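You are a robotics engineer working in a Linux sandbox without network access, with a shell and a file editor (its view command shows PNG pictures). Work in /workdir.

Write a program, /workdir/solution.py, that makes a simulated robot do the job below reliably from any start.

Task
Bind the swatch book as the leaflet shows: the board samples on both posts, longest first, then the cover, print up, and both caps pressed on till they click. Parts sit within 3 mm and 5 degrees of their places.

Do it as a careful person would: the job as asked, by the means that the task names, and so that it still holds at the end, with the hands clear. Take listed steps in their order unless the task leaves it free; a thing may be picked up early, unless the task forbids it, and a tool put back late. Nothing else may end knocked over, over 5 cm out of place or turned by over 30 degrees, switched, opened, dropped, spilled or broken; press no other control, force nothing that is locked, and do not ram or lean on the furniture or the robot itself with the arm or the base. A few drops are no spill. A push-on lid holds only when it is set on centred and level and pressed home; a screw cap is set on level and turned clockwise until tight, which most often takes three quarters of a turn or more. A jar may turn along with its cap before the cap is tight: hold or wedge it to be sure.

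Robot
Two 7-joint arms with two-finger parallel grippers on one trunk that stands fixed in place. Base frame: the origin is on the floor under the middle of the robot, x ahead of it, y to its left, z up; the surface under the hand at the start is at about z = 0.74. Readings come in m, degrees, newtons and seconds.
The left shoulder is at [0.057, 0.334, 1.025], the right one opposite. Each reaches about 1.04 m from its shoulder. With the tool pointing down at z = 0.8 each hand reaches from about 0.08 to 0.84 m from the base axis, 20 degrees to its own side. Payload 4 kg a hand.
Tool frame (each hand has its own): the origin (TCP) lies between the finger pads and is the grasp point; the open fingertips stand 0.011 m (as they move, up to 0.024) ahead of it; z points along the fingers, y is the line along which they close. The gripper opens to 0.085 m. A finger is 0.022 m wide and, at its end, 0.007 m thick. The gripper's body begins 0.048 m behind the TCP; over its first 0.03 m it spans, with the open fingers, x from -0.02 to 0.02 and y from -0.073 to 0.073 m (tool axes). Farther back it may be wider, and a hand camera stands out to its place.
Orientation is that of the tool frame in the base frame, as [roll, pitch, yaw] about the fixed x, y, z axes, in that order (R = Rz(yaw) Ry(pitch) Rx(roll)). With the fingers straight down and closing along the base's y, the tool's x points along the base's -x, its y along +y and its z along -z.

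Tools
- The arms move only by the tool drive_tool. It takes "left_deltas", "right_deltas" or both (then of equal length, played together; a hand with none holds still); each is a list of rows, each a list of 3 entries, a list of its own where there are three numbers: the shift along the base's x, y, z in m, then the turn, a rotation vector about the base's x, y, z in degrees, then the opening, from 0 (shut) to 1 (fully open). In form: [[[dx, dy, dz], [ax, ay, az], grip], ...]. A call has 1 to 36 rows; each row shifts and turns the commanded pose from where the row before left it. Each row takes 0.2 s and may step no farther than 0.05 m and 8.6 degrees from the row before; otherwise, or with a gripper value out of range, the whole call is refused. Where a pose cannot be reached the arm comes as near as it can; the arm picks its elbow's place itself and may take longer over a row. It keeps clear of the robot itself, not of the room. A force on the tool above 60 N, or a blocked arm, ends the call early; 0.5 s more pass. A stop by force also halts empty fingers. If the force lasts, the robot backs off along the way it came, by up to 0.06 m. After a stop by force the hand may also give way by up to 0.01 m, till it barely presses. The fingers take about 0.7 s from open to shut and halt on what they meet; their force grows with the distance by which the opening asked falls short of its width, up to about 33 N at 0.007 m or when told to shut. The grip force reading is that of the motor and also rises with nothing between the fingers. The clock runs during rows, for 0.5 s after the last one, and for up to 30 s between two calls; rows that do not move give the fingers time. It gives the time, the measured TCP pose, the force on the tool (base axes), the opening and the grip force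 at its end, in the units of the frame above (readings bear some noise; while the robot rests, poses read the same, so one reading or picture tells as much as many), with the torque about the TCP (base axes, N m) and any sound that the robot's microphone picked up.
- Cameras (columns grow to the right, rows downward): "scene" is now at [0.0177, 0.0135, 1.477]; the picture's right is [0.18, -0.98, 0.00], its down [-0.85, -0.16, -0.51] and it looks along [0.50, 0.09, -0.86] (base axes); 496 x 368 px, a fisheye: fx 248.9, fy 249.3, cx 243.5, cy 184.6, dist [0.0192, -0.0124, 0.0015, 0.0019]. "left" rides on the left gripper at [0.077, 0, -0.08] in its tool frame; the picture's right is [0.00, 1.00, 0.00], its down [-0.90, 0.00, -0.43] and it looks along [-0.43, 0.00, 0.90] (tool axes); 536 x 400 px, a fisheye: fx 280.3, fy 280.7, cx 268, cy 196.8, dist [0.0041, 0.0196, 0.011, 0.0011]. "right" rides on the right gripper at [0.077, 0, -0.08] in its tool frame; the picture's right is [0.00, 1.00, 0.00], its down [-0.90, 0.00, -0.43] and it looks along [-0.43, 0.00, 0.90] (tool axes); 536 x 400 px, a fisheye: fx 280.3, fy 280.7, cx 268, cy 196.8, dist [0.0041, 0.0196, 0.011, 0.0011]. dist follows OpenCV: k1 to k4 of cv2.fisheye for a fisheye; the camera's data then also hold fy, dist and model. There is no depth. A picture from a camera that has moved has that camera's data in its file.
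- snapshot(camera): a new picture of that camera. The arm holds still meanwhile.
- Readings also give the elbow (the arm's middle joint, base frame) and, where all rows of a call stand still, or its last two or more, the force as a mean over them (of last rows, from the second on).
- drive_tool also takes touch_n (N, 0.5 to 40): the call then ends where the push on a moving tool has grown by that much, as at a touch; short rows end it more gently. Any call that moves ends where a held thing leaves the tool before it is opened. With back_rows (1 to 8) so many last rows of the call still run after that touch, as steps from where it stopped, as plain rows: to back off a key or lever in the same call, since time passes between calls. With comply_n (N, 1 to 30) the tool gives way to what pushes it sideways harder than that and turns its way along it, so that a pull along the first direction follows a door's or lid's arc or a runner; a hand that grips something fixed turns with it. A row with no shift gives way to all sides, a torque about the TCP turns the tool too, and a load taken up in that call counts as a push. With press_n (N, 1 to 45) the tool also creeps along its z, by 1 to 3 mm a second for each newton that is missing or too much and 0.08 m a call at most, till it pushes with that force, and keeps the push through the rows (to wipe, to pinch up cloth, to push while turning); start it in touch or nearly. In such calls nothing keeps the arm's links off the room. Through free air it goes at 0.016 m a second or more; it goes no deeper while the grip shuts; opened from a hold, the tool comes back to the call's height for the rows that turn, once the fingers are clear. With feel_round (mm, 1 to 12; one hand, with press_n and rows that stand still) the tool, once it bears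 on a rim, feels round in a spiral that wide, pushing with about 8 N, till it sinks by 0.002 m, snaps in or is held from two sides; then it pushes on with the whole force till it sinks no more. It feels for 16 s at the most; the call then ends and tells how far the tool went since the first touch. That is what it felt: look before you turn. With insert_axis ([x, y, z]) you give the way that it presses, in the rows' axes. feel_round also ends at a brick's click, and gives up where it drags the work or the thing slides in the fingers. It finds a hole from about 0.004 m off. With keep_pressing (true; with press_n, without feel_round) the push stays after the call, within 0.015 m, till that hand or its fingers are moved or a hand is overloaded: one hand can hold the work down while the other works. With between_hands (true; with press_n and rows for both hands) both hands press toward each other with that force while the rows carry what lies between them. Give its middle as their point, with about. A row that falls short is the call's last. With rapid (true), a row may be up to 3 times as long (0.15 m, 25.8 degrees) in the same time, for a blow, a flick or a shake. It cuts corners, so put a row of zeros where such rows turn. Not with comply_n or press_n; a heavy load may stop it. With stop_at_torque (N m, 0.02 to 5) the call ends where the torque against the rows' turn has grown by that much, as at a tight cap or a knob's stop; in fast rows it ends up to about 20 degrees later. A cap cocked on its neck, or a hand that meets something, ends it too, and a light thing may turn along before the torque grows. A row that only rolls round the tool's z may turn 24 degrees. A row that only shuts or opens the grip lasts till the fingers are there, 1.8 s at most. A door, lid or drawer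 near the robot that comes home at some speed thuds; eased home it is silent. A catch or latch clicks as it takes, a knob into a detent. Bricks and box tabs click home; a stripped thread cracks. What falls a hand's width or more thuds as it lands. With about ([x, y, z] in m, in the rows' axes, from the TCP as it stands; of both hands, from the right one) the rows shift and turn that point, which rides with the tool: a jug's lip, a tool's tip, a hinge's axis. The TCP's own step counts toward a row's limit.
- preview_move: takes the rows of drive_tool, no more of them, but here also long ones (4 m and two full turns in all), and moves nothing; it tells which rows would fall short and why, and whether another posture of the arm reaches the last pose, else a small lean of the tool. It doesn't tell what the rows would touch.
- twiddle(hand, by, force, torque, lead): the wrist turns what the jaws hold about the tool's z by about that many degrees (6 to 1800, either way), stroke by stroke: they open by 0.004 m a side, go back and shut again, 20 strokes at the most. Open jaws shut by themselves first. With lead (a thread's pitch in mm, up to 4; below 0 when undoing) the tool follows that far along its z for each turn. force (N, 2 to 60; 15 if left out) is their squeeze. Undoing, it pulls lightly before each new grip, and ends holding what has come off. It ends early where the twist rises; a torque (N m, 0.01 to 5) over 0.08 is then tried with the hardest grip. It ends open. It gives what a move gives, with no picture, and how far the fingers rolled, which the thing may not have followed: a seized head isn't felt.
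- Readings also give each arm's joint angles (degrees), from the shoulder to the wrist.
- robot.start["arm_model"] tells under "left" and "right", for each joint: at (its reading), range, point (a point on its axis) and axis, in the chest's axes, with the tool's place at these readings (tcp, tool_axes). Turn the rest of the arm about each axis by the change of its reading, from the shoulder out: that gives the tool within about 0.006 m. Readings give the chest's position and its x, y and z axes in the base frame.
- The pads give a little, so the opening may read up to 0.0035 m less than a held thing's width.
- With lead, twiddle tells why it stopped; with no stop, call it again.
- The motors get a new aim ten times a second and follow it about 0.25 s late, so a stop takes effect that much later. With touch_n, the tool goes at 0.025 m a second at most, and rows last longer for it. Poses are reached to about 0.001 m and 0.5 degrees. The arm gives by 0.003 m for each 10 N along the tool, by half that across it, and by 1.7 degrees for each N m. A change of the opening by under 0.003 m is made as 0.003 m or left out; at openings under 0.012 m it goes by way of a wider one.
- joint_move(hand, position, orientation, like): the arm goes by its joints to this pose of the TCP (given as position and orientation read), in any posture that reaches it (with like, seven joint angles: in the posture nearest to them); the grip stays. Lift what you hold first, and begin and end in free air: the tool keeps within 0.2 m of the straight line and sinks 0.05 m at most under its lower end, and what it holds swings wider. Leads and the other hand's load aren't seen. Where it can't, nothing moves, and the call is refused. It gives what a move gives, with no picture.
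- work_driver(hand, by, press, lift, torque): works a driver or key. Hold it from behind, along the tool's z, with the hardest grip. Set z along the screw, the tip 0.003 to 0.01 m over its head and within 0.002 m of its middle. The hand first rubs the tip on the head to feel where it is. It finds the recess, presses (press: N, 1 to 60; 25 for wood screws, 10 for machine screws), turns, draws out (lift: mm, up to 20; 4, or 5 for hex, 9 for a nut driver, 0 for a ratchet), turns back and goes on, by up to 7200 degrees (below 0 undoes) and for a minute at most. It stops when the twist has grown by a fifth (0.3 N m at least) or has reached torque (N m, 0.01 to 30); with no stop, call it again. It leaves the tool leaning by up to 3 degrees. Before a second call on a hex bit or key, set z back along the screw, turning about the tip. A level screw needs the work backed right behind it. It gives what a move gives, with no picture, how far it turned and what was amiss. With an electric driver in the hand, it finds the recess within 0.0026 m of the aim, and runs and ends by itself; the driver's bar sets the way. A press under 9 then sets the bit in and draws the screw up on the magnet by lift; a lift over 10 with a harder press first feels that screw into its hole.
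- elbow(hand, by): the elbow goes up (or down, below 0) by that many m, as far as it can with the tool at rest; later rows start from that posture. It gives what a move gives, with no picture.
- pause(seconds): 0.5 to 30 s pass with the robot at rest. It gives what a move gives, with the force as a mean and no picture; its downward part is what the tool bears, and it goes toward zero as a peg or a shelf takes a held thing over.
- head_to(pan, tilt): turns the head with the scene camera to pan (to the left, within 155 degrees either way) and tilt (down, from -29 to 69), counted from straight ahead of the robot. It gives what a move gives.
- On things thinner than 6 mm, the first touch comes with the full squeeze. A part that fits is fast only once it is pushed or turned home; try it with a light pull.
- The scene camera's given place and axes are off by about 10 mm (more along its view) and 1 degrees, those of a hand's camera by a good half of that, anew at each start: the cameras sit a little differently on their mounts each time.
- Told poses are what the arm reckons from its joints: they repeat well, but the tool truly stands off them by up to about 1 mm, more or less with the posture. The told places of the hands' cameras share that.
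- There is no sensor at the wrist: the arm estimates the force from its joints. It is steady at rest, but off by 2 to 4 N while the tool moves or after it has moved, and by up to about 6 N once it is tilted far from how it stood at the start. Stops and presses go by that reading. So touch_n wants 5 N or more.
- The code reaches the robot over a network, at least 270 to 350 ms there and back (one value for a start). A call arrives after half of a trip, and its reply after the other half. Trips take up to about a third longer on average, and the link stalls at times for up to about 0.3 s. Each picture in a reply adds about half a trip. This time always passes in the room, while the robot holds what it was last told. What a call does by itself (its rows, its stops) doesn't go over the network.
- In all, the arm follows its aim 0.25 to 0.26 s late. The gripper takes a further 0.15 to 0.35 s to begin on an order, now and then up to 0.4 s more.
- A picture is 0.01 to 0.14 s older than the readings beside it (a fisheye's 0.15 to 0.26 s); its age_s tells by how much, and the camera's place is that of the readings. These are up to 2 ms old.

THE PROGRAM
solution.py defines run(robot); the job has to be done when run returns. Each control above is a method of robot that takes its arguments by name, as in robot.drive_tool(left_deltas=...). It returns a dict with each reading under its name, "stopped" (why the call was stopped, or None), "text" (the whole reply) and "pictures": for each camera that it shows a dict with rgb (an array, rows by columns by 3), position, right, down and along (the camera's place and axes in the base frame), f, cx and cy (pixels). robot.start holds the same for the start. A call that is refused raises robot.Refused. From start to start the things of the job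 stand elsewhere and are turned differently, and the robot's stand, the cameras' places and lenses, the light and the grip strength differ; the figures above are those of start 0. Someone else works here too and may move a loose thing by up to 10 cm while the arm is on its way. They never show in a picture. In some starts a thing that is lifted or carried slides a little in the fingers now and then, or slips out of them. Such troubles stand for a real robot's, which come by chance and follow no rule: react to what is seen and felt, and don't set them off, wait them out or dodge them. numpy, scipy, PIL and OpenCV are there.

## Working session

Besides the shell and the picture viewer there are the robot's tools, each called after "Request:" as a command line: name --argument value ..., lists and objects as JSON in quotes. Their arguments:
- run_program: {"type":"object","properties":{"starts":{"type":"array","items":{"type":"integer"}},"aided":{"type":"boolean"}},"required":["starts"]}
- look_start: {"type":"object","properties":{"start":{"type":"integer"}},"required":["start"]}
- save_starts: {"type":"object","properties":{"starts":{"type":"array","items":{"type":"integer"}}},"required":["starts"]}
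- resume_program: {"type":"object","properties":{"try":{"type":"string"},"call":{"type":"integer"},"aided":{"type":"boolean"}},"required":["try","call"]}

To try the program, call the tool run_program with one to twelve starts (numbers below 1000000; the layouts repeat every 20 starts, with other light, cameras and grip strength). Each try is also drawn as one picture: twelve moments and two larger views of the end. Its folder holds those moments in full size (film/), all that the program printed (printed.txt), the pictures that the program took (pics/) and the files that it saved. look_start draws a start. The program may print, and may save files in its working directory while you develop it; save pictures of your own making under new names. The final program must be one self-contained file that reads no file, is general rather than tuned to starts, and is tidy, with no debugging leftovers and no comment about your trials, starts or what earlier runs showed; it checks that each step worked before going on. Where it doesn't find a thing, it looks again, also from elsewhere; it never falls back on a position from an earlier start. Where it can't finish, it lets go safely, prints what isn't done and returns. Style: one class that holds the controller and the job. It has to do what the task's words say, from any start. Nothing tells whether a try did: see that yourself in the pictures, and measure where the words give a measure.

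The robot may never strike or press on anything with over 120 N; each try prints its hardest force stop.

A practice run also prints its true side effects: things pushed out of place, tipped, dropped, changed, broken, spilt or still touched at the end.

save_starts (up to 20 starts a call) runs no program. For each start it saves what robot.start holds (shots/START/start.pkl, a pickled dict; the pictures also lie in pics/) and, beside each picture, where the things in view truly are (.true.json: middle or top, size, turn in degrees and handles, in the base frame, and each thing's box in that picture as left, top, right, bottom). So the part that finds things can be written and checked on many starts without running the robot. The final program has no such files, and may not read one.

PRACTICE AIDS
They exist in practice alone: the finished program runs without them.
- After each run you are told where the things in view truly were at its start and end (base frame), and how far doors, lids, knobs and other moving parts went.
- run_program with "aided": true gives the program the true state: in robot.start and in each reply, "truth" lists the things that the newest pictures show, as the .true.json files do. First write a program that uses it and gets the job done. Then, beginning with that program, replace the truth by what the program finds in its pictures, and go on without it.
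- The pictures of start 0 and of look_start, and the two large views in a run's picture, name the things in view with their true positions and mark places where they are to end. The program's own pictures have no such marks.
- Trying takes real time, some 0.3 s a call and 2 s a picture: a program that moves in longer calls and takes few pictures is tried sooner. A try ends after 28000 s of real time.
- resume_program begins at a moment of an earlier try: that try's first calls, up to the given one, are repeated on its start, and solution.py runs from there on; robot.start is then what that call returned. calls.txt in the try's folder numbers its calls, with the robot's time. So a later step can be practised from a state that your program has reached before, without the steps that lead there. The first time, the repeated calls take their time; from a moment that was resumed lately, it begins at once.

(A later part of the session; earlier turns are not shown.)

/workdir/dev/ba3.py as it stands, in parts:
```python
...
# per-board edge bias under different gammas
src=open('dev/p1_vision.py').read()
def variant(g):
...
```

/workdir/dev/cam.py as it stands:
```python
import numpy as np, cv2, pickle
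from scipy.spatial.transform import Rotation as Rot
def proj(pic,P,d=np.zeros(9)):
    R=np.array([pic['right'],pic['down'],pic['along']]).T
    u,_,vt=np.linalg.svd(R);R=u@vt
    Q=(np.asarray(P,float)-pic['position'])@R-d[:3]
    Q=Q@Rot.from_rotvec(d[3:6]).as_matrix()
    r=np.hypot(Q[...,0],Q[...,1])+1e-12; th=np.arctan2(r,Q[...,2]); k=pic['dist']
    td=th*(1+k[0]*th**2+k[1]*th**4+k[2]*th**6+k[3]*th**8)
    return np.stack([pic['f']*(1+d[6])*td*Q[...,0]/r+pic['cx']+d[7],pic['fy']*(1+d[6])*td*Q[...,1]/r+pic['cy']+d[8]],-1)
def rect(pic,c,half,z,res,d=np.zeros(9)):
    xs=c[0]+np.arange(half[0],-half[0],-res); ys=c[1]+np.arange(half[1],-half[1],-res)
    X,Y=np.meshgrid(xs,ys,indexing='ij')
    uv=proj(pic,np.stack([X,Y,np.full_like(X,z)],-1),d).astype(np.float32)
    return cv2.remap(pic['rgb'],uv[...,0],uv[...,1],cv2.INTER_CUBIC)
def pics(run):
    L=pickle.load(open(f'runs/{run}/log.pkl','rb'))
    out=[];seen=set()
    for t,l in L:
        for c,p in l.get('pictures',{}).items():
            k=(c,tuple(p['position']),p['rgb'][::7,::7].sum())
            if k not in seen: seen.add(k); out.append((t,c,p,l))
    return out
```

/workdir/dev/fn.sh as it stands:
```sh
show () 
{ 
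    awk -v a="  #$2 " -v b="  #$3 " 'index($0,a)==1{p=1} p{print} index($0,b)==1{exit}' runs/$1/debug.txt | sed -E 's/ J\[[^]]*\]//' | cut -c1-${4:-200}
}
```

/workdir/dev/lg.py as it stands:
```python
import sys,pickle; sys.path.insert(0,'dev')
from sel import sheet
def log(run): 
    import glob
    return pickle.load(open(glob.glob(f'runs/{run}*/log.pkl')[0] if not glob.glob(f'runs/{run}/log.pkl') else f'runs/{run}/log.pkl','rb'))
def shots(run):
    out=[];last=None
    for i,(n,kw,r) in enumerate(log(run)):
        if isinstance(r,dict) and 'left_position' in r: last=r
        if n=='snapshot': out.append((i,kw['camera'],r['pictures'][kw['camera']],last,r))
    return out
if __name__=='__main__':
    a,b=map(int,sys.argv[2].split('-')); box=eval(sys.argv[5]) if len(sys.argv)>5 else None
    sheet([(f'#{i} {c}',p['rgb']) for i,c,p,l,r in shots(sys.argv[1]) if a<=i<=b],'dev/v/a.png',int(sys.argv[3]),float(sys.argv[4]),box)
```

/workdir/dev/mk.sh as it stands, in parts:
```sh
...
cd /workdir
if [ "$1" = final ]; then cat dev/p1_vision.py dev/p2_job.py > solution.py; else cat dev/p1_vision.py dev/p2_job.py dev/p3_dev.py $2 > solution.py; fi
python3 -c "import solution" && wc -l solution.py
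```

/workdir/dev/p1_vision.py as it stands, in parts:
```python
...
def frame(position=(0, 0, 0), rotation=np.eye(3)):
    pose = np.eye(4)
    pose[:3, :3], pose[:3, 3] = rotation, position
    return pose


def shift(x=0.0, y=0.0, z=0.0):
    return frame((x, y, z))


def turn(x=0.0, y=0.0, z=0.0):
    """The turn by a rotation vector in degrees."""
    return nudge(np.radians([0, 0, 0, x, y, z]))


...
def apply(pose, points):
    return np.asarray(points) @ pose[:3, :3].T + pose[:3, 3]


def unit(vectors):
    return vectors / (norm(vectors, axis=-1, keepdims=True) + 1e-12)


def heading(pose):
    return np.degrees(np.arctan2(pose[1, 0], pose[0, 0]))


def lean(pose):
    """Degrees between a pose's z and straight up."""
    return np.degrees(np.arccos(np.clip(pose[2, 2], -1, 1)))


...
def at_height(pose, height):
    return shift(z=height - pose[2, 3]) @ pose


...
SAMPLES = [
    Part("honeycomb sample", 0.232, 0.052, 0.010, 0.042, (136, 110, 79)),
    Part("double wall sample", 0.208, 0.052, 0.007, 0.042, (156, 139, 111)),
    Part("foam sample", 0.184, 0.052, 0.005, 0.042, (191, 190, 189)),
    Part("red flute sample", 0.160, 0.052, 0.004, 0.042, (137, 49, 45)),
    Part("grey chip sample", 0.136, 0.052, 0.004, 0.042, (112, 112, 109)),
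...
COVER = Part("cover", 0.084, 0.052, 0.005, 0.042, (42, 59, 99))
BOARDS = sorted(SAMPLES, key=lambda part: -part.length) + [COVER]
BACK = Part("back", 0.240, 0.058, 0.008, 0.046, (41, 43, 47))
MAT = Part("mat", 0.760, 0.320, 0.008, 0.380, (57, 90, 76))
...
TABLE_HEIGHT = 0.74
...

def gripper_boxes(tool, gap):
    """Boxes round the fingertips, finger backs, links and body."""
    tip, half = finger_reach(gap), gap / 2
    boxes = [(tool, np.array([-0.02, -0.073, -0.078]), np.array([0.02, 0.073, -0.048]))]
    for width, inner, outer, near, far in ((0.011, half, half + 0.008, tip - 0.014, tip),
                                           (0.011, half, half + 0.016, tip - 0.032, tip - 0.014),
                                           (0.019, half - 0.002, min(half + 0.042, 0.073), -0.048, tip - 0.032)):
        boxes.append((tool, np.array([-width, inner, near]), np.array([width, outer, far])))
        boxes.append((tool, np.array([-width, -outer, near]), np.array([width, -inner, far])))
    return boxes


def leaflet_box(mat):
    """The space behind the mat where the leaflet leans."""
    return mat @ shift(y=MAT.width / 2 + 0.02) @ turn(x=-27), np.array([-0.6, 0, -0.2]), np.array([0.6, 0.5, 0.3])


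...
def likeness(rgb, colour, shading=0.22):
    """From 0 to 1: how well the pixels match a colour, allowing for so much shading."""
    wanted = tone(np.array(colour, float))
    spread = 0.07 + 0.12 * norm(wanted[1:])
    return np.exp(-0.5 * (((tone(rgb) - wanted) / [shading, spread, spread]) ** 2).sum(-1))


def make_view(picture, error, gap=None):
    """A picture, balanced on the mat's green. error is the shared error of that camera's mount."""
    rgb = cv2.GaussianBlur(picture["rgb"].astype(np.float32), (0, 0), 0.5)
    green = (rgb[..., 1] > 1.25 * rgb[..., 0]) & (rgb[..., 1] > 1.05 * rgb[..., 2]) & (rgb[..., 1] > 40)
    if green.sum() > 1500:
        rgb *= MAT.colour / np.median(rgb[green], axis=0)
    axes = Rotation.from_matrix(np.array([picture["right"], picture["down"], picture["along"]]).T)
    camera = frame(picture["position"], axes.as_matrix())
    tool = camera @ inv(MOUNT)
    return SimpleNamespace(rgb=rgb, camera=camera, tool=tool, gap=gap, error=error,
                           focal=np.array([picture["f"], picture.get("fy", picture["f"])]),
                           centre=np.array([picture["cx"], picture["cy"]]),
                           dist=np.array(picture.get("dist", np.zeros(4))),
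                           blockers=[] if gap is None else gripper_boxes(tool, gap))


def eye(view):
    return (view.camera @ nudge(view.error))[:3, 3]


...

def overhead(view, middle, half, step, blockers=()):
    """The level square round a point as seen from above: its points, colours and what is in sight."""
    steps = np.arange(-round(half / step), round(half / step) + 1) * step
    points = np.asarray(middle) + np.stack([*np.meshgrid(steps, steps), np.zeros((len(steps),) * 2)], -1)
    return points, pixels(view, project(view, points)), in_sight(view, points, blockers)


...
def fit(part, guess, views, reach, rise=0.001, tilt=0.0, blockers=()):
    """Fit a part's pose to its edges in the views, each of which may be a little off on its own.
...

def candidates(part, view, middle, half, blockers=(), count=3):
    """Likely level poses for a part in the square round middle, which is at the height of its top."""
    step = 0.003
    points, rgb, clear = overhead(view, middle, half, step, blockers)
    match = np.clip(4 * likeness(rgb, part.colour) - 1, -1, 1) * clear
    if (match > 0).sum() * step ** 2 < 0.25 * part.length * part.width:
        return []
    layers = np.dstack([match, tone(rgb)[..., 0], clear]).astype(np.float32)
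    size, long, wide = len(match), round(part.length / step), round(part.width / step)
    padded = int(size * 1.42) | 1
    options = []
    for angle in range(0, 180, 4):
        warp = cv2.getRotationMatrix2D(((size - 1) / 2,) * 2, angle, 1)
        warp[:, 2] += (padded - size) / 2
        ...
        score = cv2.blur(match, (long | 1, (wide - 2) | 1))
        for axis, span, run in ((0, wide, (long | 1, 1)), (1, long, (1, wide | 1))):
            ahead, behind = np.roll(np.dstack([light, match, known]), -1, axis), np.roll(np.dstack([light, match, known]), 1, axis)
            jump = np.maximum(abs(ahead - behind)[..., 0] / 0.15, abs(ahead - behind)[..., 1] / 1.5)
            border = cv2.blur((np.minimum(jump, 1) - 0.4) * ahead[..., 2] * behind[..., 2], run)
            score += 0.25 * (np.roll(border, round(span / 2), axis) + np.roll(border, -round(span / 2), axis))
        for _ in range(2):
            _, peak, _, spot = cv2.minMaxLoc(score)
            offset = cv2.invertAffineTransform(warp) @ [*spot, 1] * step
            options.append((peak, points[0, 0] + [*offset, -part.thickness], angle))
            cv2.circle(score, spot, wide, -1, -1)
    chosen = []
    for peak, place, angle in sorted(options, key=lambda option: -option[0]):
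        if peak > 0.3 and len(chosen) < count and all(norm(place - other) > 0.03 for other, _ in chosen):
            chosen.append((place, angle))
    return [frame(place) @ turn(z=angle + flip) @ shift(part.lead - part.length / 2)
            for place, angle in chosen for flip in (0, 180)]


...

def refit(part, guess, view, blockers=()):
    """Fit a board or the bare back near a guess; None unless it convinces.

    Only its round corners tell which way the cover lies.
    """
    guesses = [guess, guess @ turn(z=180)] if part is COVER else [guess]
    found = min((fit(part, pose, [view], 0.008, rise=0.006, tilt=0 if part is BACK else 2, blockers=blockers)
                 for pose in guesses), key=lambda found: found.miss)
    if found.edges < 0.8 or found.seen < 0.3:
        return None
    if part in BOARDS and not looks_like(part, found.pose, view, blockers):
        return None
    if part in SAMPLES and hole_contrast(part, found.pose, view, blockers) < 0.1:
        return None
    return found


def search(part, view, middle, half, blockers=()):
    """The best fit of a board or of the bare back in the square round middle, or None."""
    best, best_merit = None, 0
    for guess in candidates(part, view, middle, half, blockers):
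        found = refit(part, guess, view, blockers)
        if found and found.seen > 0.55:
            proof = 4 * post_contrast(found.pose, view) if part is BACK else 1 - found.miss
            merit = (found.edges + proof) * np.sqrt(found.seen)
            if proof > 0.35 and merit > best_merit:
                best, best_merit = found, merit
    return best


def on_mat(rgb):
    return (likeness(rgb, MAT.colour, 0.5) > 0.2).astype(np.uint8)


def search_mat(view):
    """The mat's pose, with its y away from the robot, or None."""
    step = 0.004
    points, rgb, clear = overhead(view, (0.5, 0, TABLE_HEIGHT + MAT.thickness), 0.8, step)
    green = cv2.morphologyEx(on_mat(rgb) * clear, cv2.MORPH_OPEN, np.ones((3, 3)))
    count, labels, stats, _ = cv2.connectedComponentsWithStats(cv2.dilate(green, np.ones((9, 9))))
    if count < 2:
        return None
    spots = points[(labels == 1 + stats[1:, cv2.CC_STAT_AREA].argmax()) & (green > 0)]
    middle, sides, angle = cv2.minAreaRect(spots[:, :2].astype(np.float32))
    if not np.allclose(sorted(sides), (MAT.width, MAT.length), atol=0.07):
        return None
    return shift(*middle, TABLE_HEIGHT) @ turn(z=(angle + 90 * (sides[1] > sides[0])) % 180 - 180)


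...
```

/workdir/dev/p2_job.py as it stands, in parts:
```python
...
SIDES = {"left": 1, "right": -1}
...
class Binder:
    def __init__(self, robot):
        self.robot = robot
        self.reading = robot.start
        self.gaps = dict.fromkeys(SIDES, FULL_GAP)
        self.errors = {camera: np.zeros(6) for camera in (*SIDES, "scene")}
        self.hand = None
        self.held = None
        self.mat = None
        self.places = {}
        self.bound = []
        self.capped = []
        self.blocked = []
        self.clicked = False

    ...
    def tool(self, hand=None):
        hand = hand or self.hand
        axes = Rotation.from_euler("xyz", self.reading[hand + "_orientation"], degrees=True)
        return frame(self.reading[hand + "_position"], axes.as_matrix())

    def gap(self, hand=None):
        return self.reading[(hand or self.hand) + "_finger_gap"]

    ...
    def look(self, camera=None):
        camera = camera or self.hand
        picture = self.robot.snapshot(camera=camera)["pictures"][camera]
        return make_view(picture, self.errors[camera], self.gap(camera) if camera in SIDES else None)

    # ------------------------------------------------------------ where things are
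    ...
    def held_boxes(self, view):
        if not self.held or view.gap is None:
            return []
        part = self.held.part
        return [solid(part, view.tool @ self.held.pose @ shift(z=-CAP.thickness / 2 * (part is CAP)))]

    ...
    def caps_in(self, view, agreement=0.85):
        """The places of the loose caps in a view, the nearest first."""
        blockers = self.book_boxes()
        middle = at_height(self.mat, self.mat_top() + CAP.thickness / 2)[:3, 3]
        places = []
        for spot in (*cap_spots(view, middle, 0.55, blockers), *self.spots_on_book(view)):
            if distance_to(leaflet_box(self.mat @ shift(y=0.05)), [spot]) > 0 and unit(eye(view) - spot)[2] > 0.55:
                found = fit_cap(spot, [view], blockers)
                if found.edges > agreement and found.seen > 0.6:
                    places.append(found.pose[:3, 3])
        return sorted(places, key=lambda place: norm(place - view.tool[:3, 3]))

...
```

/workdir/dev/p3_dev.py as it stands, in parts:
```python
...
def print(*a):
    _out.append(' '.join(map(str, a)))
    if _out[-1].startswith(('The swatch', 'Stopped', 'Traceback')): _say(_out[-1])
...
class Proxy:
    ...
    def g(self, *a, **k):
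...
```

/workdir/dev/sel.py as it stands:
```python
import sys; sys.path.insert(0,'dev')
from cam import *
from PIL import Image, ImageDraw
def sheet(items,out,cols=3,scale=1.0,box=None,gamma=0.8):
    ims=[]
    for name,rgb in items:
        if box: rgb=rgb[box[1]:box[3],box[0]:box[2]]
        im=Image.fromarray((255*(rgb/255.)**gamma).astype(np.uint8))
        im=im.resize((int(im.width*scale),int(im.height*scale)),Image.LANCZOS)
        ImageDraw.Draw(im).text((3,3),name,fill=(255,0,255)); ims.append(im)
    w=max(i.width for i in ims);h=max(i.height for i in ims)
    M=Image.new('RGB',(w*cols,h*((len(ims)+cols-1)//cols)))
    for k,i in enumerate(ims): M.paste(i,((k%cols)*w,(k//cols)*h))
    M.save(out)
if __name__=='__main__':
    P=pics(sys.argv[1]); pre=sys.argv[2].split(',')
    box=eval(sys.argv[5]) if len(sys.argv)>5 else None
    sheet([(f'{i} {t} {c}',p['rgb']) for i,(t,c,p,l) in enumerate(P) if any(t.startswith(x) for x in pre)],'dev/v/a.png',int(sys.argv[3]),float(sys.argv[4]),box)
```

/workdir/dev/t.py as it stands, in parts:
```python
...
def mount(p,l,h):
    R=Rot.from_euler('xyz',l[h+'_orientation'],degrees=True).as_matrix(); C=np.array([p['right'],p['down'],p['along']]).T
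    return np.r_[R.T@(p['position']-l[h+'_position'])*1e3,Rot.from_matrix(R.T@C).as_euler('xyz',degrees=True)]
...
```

```bash
cd /workdir; python3 - <<'E'
import re
s=open('dev/p1_vision.py').read()
old=s[s.index('def make_view'):s.index('def eye(view)')]
new='''def make_view(picture, error):
    """A picture, balanced on the mat's green. error is the shared error of that camera's mount."""
    rgb = cv2.GaussianBlur(picture["rgb"].astype(np.float32), (0, 0), 0.5)
    green = (rgb[..., 1] > 1.25 * rgb[..., 0]) & (rgb[..., 1] > 1.05 * rgb[..., 2]) & (rgb[..., 1] > 40)
    if green.sum() > 1500:
        rgb *= MAT.colour / np.median(rgb[green], axis=0)
    axes = Rotation.from_matrix(np.array([picture["right"], picture["down"], picture["along"]]).T)
    return SimpleNamespace(rgb=rgb, camera=frame(picture["position"], axes.as_matrix()), error=error,
                           focal=np.array([picture["f"], picture.get("fy", picture["f"])]),
                           centre=np.array([picture["cx"], picture["cy"]]),
                           dist=np.array(picture.get("dist", np.zeros(4))), tool=None, blockers=[])


'''
s=s.replace(old,new); open('dev/p1_vision.py','w').write(s)
s=open('dev/p2_job.py').read()
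s=s.replace('''        return make_view(picture, self.errors[camera], self.gap(camera) if camera in SIDES else None)
''','''        view = make_view(picture, self.errors[camera])
        if camera in SIDES:
            self.mounts[camera].append(inv(self.tool(camera)) @ view.camera)
            view.tool = view.camera @ inv(np.mean(self.mounts[camera], axis=0))
            view.blockers = gripper_boxes(view.tool, self.gap(camera))
        return view
''')
s=s.replace('''        self.hand = None
        self.held = None
''','''        self.mounts = {hand: [] for hand in SIDES}
        self.hand = None
        self.held = None
''',1)
s=s.replace("if not self.held or view.gap is None:","if not self.held or view.tool is None:")
s=s.replace("key=lambda place: norm(place - view.tool[:3, 3]))","key=lambda place: norm(place - self.tool()[:3, 3]))")
open('dev/p2_job.py','w').write(s)
E
grep -n "view.tool\|view.gap\|\.gap\b" dev/p1_vision.py dev/p2_job.py | grep -v "self.gap" ; cat > dev/slips.py <<'E'
import sys; sys.path.insert(0,'dev')
import numpy as np, lg, glob, os
np.set_printoptions(precision=0,suppress=True)
for d in sorted(glob.glob('runs/*')):
    run=os.path.basename(d)
    if len(sys.argv)>1 and not any(run.startswith(a) for a in sys.argv[1:]) or not os.path.exists(d+'/log.pkl'): continue
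    L=lg.log(run); g=None; ng=0
    for i,(n,kw,r) in enumerate(L):
        if n!='drive_tool' or not isinstance(r,dict): continue
        h='left' if 'left_deltas' in kw else 'right'
        rows=kw[h+'_deltas']
        if len(rows)==1 and not any(rows[0][0]) and (abs(rows[0][2]-49/85)<0.01 or rows[0][2]==0 and r[h+'_finger_gap']>0.01): g=(i,r['time'],np.array(r[h+'_position']),r[h+'_finger_gap']); ng+=1
        if 'left the' in r['text'] and g: print(run,'grasp',ng,f'gap{g[3]*1e3:.0f}','calls',i-g[0],f'#{i} dt {r["time"]-g[1]:.1f}','d',(np.array(r[h+'_position'])-g[2])*1e3,'plan',np.sum([x[0] for x in rows],0)*1e3, len(rows))
E
python3 dev/slips.py
```

```text
dev/p1_vision.py:427:            slack = edges.view.tool @ nudge(values[13:]) @ inv(edges.view.tool)
dev/p1_vision.py:560:    points, rgb, clear = overhead(view, at_height(view.tool, mat[2, 3] + MAT.thickness)[:3, 3], 0.3, step)
dev/p2_job.py:140:            view.tool = view.camera @ inv(np.mean(self.mounts[camera], axis=0))
dev/p2_job.py:178:        if not self.held or view.tool is None:
dev/p2_job.py:181:        return [solid(part, view.tool @ self.held.pose @ shift(z=-CAP.thickness / 2 * (part is CAP)))]
dev/p2_job.py:327:            found = fit(part, view.tool @ guess, [view], 0.003 if part is CAP else 0.005,
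dev/p2_job.py:330:                self.held.pose = inv(view.tool) @ found.poseTraceback (most recent call last):
  File "/workdir/dev/slips.py", line 8, in <module>
    for i,(n,kw,r) in enumerate(L):
          ^^^^^^^^
ValueError: not enough values to unpack (expected 3, got 2)
```

```bash
cd /workdir; python3 dev/slips.py 007 008 009 010; sed -n 1,5p runs/010_start38/calls.txt; ls runs/010_start38 runs/010_start38/film; cat runs/010_start38/printed.txt
```

```text
009_start27 grasp 3 gap52 calls 1 #82 dt 1.7 d [-0. -1. 66.] plan [ 0.  0. 66.] 4
009_start29 grasp 2 gap52 calls 1 #59 dt 1.6 d [-0.  0. 66.] plan [ 0.  0. 65.] 4
010_start29 grasp 2 gap52 calls 1 #61 dt 1.5 d [ 0. -0. 65.] plan [ 0.  0. 64.] 4
010_start32 grasp 5 gap52 calls 2 #127 dt 3.2 d [  -6. -107.   63.] plan [ -14. -232.   -0.] 9
010_start33 grasp 5 gap52 calls 1 #128 dt 1.6 d [ 0. -0. 65.] plan [ 0.  0. 65.] 4
010_start38 grasp 4 gap52 calls 2 #102 dt 3.1 d [  6. 106.  66.] plan [ 15. 256.  -1.] 10
010_start38 grasp 8 gap52 calls 4 #172 dt 5.9 d [162.  45.  60.] plan [65. 29. -6.] 6
010_start46 grasp 6 gap52 calls 2 #142 dt 2.9 d [-6. 75. 64.] plan [-18. 281.  -0.] 11
1 2.9 s drive_tool
2 5.6 s drive_tool
3 19.0 s joint_move
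4 23.6 s joint_move
5 23.9 s snapshot
runs/010_start38:
cal.pkl
calls.txt
debug.txt
film
film.png
log.pkl
pics
printed.txt
solution.py

runs/010_start38/film:
00_0s.png
01_24s.png
02_55s.png
03_77s.png
04_103s.png
05_123s.png
06_156s.png
07_185s.png
08_233s.png
09_277s.png
10_345s.png
11_372s.png
Stopped: the cover is nowhere to be seen. Not done: the cover on the posts, the first cap pressed home, the second cap pressed home.
```

```bash
cd /workdir; python3 - <<'E'
import sys; sys.path.insert(0,'dev')
import lg
for i,c,p,l,r in lg.shots('010_start38'):
    if i in(176,):
        for t in r['truth']: print(t)
E
python3 dev/lg.py 010_start38 170-186 3 0.9; . dev/fn.sh; show 010_start38 168 180
```

```text
{'name': 'honeycomb board sample', 'centre': [0.496, 0.0, 0.761], 'size': [0.232, 0.052, 0.01], 'yaw': -91.0, 'tilt': 0, 'foot_top_z': [0.756, 0.766]}
{'name': 'double wall board sample', 'centre': [0.497, 0.013, 0.769], 'size': [0.208, 0.052, 0.007], 'yaw': -90.0, 'tilt': 0, 'foot_top_z': [0.766, 0.773]}
{'name': 'foam board sample', 'centre': [0.498, 0.024, 0.775], 'size': [0.184, 0.052, 0.005], 'yaw': -89.0, 'tilt': 0, 'foot_top_z': [0.773, 0.778]}
{'name': 'red flute board sample', 'centre': [0.497, 0.037, 0.78], 'size': [0.16, 0.052, 0.004], 'yaw': -90.0, 'tilt': 0, 'foot_top_z': [0.778, 0.782]}
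{'name': 'grey chip board sample', 'centre': [0.498, 0.048, 0.783], 'size': [0.136, 0.052, 0.004], 'yaw': -90.0, 'tilt': 0, 'foot_top_z': [0.781, 0.785]}
{'name': 'gold foil board sample', 'centre': [0.498, 0.06, 0.787], 'size': [0.112, 0.052, 0.004], 'yaw': -90.0, 'tilt': 0, 'foot_top_z': [0.785, 0.789]}
{'name': 'swatch book cover', 'centre': [0.493, 0.073, 0.805], 'size': [0.084, 0.052, 0.005], 'yaw': -91.0, 'tilt': 31, 'foot_top_z': [0.789, 0.821]}
{'name': 'post cap', 'centre': [0.39, 0.023, 0.755], 'size': [0.018, 0.018, 0.015], 'yaw': 135.0, 'tilt': 0, 'foot_top_z': [0.748, 0.763]}
{'name': 'post cap', 'centre': [0.587, -0.091, 0.755], 'size': [0.018, 0.018, 0.015], 'yaw': -162.0, 'tilt': 0, 'foot_top_z': [0.748, 0.763]}
{'name': 'swatch work board', 'centre': [0.447, 0.0, 0.748], 'size': [0.76, 0.32, 0.016], 'yaw': -90.0, 'tilt': 0, 'foot_top_z': [0.74, 0.756]}
{'name': 'swatch book back', 'centre': [0.497, 0.0, 0.777], 'size': [0.24, 0.058, 0.057], 'yaw': -90.0, 'tilt': 0, 'foot_top_z': [0.748, 0.805]}
{'name': 'yellow t-shirt', 'centre': [0.501, 0.709, 0.77], 'corners': [[0.416, 0.686, 0.781], [0.574, 0.606, 0.742], [0.595, 0.759, 0.741], [0.419, 0.794, 0.745]], 'top_z': 0.844, 'own_corners': [[0.471, 0.697, 0.751], [0.496, 0.692, 0.741], [0.561, 0.624, 0.741], [0.477, 0.81, 0.742]], 'lies_open': 0.22, 'neck': [0.547, 0.727, 0.742]}
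{'name': 'swatch book leaflet', 'centre': [0.778, -0.074, 0.873], 'size': [0.42, 0.193, 0.265], 'yaw': -88.0, 'tilt': 0, 'foot_top_z': [0.74, 1.005]}
  #168 t313.4 r [338.1  28.6 774.4] [-179.3   -0.2   89.7] F[0.3 0.2 1.3] gap 52.2  
  #169 t315.1 r [338.2  28.5 840. ] [-179.3   -0.2   89.6] F[-0.3  2.2 -0.7] gap 52.2  
< pick_board (cover) = True 
  #170 t316.9 r [433.9  43.8 839.8] [-179.9    0.1   89.7] F[ 0.   0.4 -0.1] gap 52.2  
  #171 snapshot {'camera': 'right'} 
< measure_hold (view) = True [-0.5, 0.7, -18.1] h-0.2 l0.4
< find (back, view) = [500.0, 73.6, 784.9] h-90.6 l0.7 e1.00 r0.88 s0.78 m0.14 
  #172 t319.3 r [500.2  73.4 834.2] [179.9   0.5  89.7] F[ 0.2 -0.3  0.3] gap 45.5  ['stopped in row 6 (right hand): the held thing left the tool; the commanded pose is now the measured one']
  #173 t320.8 r [500.2  73.3 834.1] [179.8   0.4  89.7] F[ 0.1 -0.4  0.5] gap 62.3  
  #174 t322.3 r [500.   73.7 854.3] [179.8   0.4  89.7] F[0.1 0.9 0.4] gap 62.3  
< line_up ([0.0, 0.0, 59.0] h0.0 l0.0) = False [500.0, 73.6, 748.0] h-90.6 l0.0
  #175 t324.4 r [337.5  28.6 839.8] [-179.9    0.1   89.7] F[-0.6  0.9 -1. ] gap 62.3  
  #176 snapshot {'camera': 'right'} 
< find (cover, view) = None 
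> seek (cover)
  #177 t327.8 r [426.4  36.8 981.5] [-179.9   -0.1   90.2] F[-0.3  0.   0.1] gap 62.3  
  #178 snapshot {'camera': 'right'} 
< find (cover, view) = None 
  #179 t332.5 r [ 399.9 -421.2 1020. ] [-179.9    0.1   89.8] F[0.4 1.9 0. ] gap 62.3  
  #180 t334.4 l [425.9 305.3 981.3] [-179.9    0.    90.1] F[-1.1 -1.6 -3.8] gap 61.9  
```

View /workdir/dev/v/a.png

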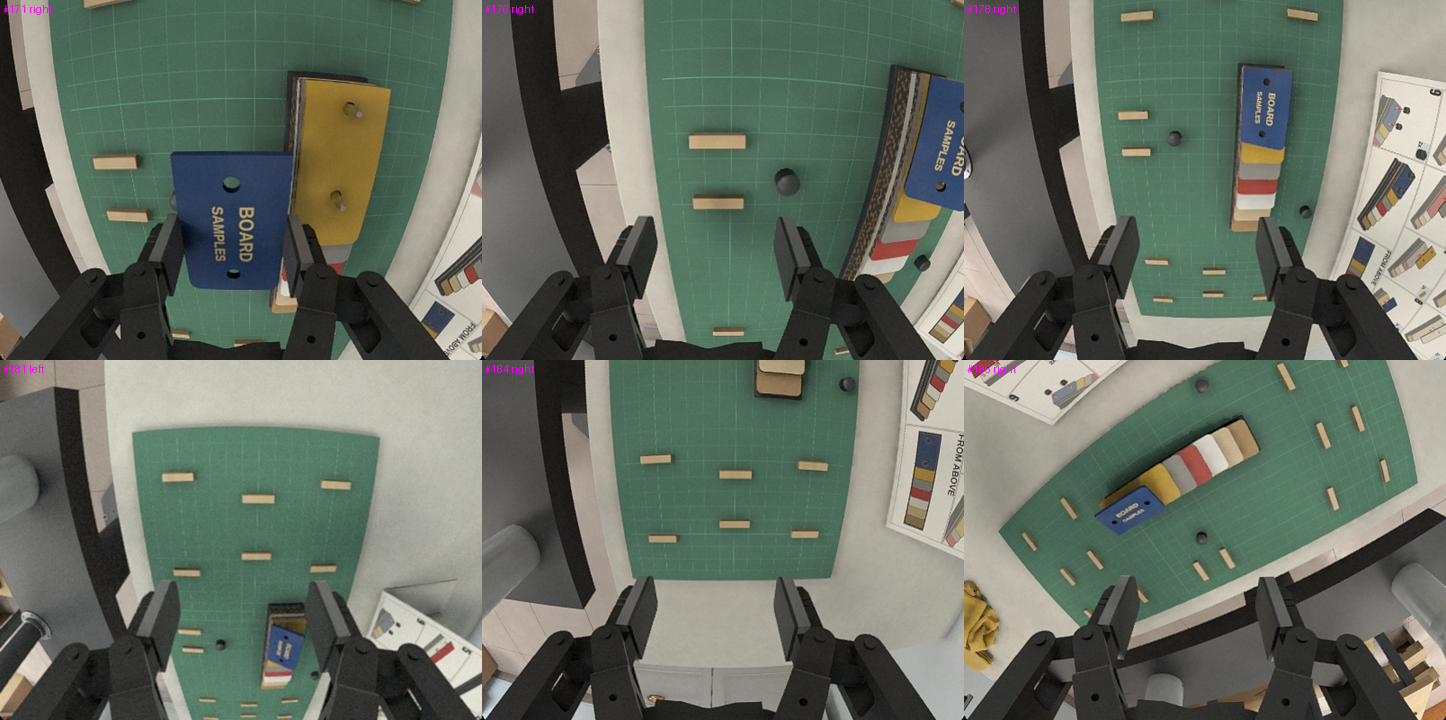

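```bash
cd /workdir; cp dev/p1_vision.py dev/p1_bak1.py; cp dev/p2_job.py dev/p2_bak1.py; python3 - <<'E'
s=open('dev/p1_vision.py').read()
def rep(a,b,n=1):
    global s
    assert s.count(a)>=1,a
    s=s.replace(a,b) if n==0 else s.replace(a,b,n)
rep('''def overhead(view, middle, half, step, blockers=()):
    """The level square round a point as seen from above: its points, colours and what is in sight."""
    steps = np.arange(-round(half / step), round(half / step) + 1) * step
    points = np.asarray(middle) + np.stack([*np.meshgrid(steps, steps), np.zeros((len(steps),) * 2)], -1)
''','''def overhead(view, plane, half, step, blockers=()):
    """A square in the xy plane of a pose as seen from above: its points, colours and what is in sight."""
    steps = np.arange(-round(half / step), round(half / step) + 1) * step
    points = apply(plane, np.stack([*np.meshgrid(steps, steps), np.zeros((len(steps),) * 2)], -1))
''')
rep('''def candidates(part, view, middle, half, blockers=(), count=3):
    """Likely level poses for a part in the square round middle, which is at the height of its top."""
    step = 0.003
    points, rgb, clear = overhead(view, middle, half, step, blockers)
    match = np.clip(4 * likeness(rgb, part.colour) - 1, -1, 1) * clear
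''','''def candidates(part, view, plane, half, blockers=(), count=3, shading=0.22):
    """Likely poses for a part whose top lies in a square of that plane, each with its score."""
    step = 0.003
    _, rgb, clear = overhead(view, plane, half, step, blockers)
    match = np.clip(4 * likeness(rgb, part.colour, shading) - 1, -1, 1) * clear
''')
rep('''            offset = cv2.invertAffineTransform(warp) @ [*spot, 1] * step
            options.append((peak, points[0, 0] + [*offset, -part.thickness], angle))
''','''            options.append((peak, (cv2.invertAffineTransform(warp) @ [*spot, 1] - (size - 1) / 2) * step, angle))
''')
rep('''all(norm(place - other) > 0.03 for other, _ in chosen):
            chosen.append((place, angle))
    return [frame(place) @ turn(z=angle + flip) @ shift(part.lead - part.length / 2)
            for place, angle in chosen for flip in (0, 180)]
''','''all(norm(place - other[1]) > 0.03 for other in chosen):
            chosen.append((peak, place, angle))
    return [(peak, plane @ shift(*place) @ turn(z=angle + flip) @ inv(face_of(part)))
            for peak, place, angle in chosen for flip in (0, 180)]
''')
rep('''def gripper_boxes(tool, gap):''','''def face_of(part):
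    """The middle of a part's top, in its own frame."""
    return shift(part.length / 2 - part.lead, 0, part.thickness)


def gripper_boxes(tool, gap):''')
rep("for guess in candidates(part, view, middle, half, blockers):","for _, guess in candidates(part, view, frame(middle), half, blockers):")
rep("overhead(view, (0.5, 0, TABLE_HEIGHT + MAT.thickness), 0.8, step)","overhead(view, shift(0.5, 0, TABLE_HEIGHT + MAT.thickness), 0.8, step)")
rep("overhead(view, at_height(view.tool, mat[2, 3] + MAT.thickness)[:3, 3], 0.3, step)","overhead(view, shift(*view.tool[:2, 3], mat[2, 3] + MAT.thickness), 0.3, step)")
rep('''    points, rgb, clear = overhead(view, middle, half, step, blockers)
    light''','''    points, rgb, clear = overhead(view, frame(middle), half, step, blockers)
    light''')
rep('''def refit(part, guess, view, blockers=()):
    """Fit a board or the bare back near a guess; None unless it convinces.

    Only its round corners tell which way the cover lies.
    """
    guesses = [guess, guess @ turn(z=180)] if part is COVER else [guess]
    found = min((fit(part, pose, [view], 0.008, rise=0.006, tilt=0 if part is BACK else 2, blockers=blockers)
                 for pose in guesses), key=lambda found: found.miss)
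''','''def refit(part, guess, view, blockers=(), askew=False):
    """Fit a board or the bare back near a guess; None unless it convinces.

    Only its round corners tell which way the cover lies.
    """
    guesses = [guess, guess @ turn(z=180)] if part is COVER else [guess]
    rise, tilt = (0.015, 12) if askew else (0.006, 0 if part is BACK else 2)
    found = min((fit(part, pose, [view], 0.008, rise, tilt, blockers) for pose in guesses), key=lambda found: found.miss)
''')
rep('''def on_mat(rgb):''','''def search_askew(board, view, middle, half, blockers=()):
    """The best fit of a board that lies at any slope on other things in the square round middle, or None."""
    step, camera = 0.004, eye(view)
    points, rgb, clear = overhead(view, frame(middle), half, step, blockers)
    patches = cv2.GaussianBlur(likeness(rgb, board.colour, 0.35) * clear, (0, 0), (board.width / 4) / step)
    labels = cv2.connectedComponents((patches > 0.3).astype(np.uint8))[1]
    sizes = np.bincount(labels.ravel())[1:]
    slopes = [turn(z=way) @ turn(x=tilt) for tilt, count in ((0, 1), (20, 6), (40, 10), (60, 12))
              for way in np.arange(count) * 360 / count]
    fits = []
    for label in 1 + np.argsort(-sizes)[:3]:
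        ray = points[labels == label].mean(0) - camera
        guesses = []
        for height in middle[2] + np.array([0.01, 0.035, 0.06]):
            for slope in slopes:
                plane = frame(camera + ray * (height - camera[2]) / ray[2]) @ slope
                if plane[:3, 2] @ unit(ray) < -0.35:
                    guesses += candidates(board, view, plane, board.length / 2 + 0.025, blockers, 1, 0.35)
        fits += [refit(board, guess, view, blockers, True) for _, guess in sorted(guesses, key=lambda guess: -guess[0])[:12]]
    return min((found for found in fits if found and found.seen > 0.55), key=lambda found: found.miss, default=None)


def on_mat(rgb):''')
open('dev/p1_vision.py','w').write(s)
E
cat > dev/tf.py <<'E'
import sys,time,pickle; sys.path.insert(0,'dev'); sys.path.insert(0,'.')
import numpy as np, lg
from p1_vision import *
np.set_printoptions(precision=1,suppress=True,linewidth=200)
KEY={'honeycomb':0,'double':1,'foam':2,'red':3,'grey':4,'gold':5}
def part_of(t):
    n=t['name']
    if n=='swatch book cover': return COVER
    if n=='swatch book back': return BACK
    return SAMPLES[KEY[n.split()[0]]] if n.split()[0] in KEY else None
def views(run):
    errors,mat=pickle.load(open(f'runs/{run}/cal.pkl','rb'))
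    for i,cam,p,last,r in lg.shots(run):
        v=make_view(p,errors[cam])
        if cam!='scene':
            v.tool=frame(last[cam+'_position'],Rotation.from_euler('xyz',last[cam+'_orientation'],degrees=True).as_matrix()); v.gap=last[cam+'_finger_gap']
            v.blockers=gripper_boxes(v.tool,v.gap)
        yield i,cam,v,{part_of(t):t for t in r.get('truth',[]) if part_of(t)},mat
def desc(part,f):
    if not f: return 'None'
    c=apply(f.pose,(part.length/2-part.lead,0,part.thickness/2))
    return f'{c*1e3} h{heading(f.pose):.0f} l{lean(f.pose):.1f} roll{np.degrees(np.arcsin(f.pose[2,1])):.0f} e{f.edges:.2f} r{f.rims:.2f} s{f.seen:.2f} m{f.miss:.2f}'
if __name__=='__main__':
    run=sys.argv[1]; a,b=map(int,sys.argv[2].split('-')); part=BOARDS[int(sys.argv[3])]
    for i,cam,v,T,mat in views(run):
        if a<=i<=b:
            t0=time.time(); f=search_askew(part,v,at_height(mat,mat[2,3]+0.008)[:3,3],0.48,[leaflet_box(mat@shift(y=0.02))])
            t=T.get(part); print(i,cam,desc(part,f),f'{time.time()-t0:.1f}s',t and (t['centre'],t['yaw'],t['tilt']))
E
python3 dev/tf.py 010_start38 176-196 6
```

```text
176 right None 1.2s ([0.493, 0.073, 0.805], -91.0, 31)
178 right [493.5  72.8 804.7] h-92 l29.9 roll30 e0.97 r1.00 s1.00 m0.21 1.6s ([0.493, 0.073, 0.805], -91.0, 31)
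181 left [492.8  78.9 805.4] h92 l33.0 roll-32 e0.85 r0.75 s1.00 m0.39 1.3s ([0.493, 0.073, 0.805], -91.0, 31)
184 right None 0.1s ([0.493, 0.073, 0.805], -91.0, 31)
186 right [492.3  76.7 797.3] h-91 l31.9 roll32 e0.97 r1.00 s1.00 m0.13 1.6s ([0.493, 0.073, 0.805], -91.0, 31)
189 left [490.9  71.  800.2] h-91 l31.7 roll32 e0.98 r0.97 s1.00 m0.13 1.7s ([0.493, 0.073, 0.805], -91.0, 31)
192 right [487.5 128.4 764.7] h-92 l26.5 roll26 e0.96 r0.88 s0.82 m0.25 1.4s ([0.493, 0.073, 0.805], -91.0, 31)
194 scene [501.   65.  802.4] h-83 l34.2 roll31 e0.98 r0.60 s1.00 m0.33 1.3s ([0.493, 0.073, 0.805], -91.0, 31)
```

```bash
cd /workdir; cat > dev/oh.py <<'E'
import sys; sys.path.insert(0,'dev')
from tf import *
from sel import sheet
ims=[]
for run in sys.argv[1:]:
    V=list(views(run))
    for k in (0,-1):
        i,cam,v,T,mat=V[k] if k==0 else [x for x in V if x[1]=='scene'][-1] if False else V[0]
        if k: break
        _,rgb,_=overhead(v,mat@shift(z=0.016),0.4,0.001)
        ims.append((run,np.clip(rgb[220:580][::-1]*1.3,0,255)))
sheet(ims,'dev/v/a.png',2,0.9)
E
python3 dev/oh.py 010_start32 010_start33 010_start34 010_start35 010_start36 010_start37
```

```text
(no output)
```

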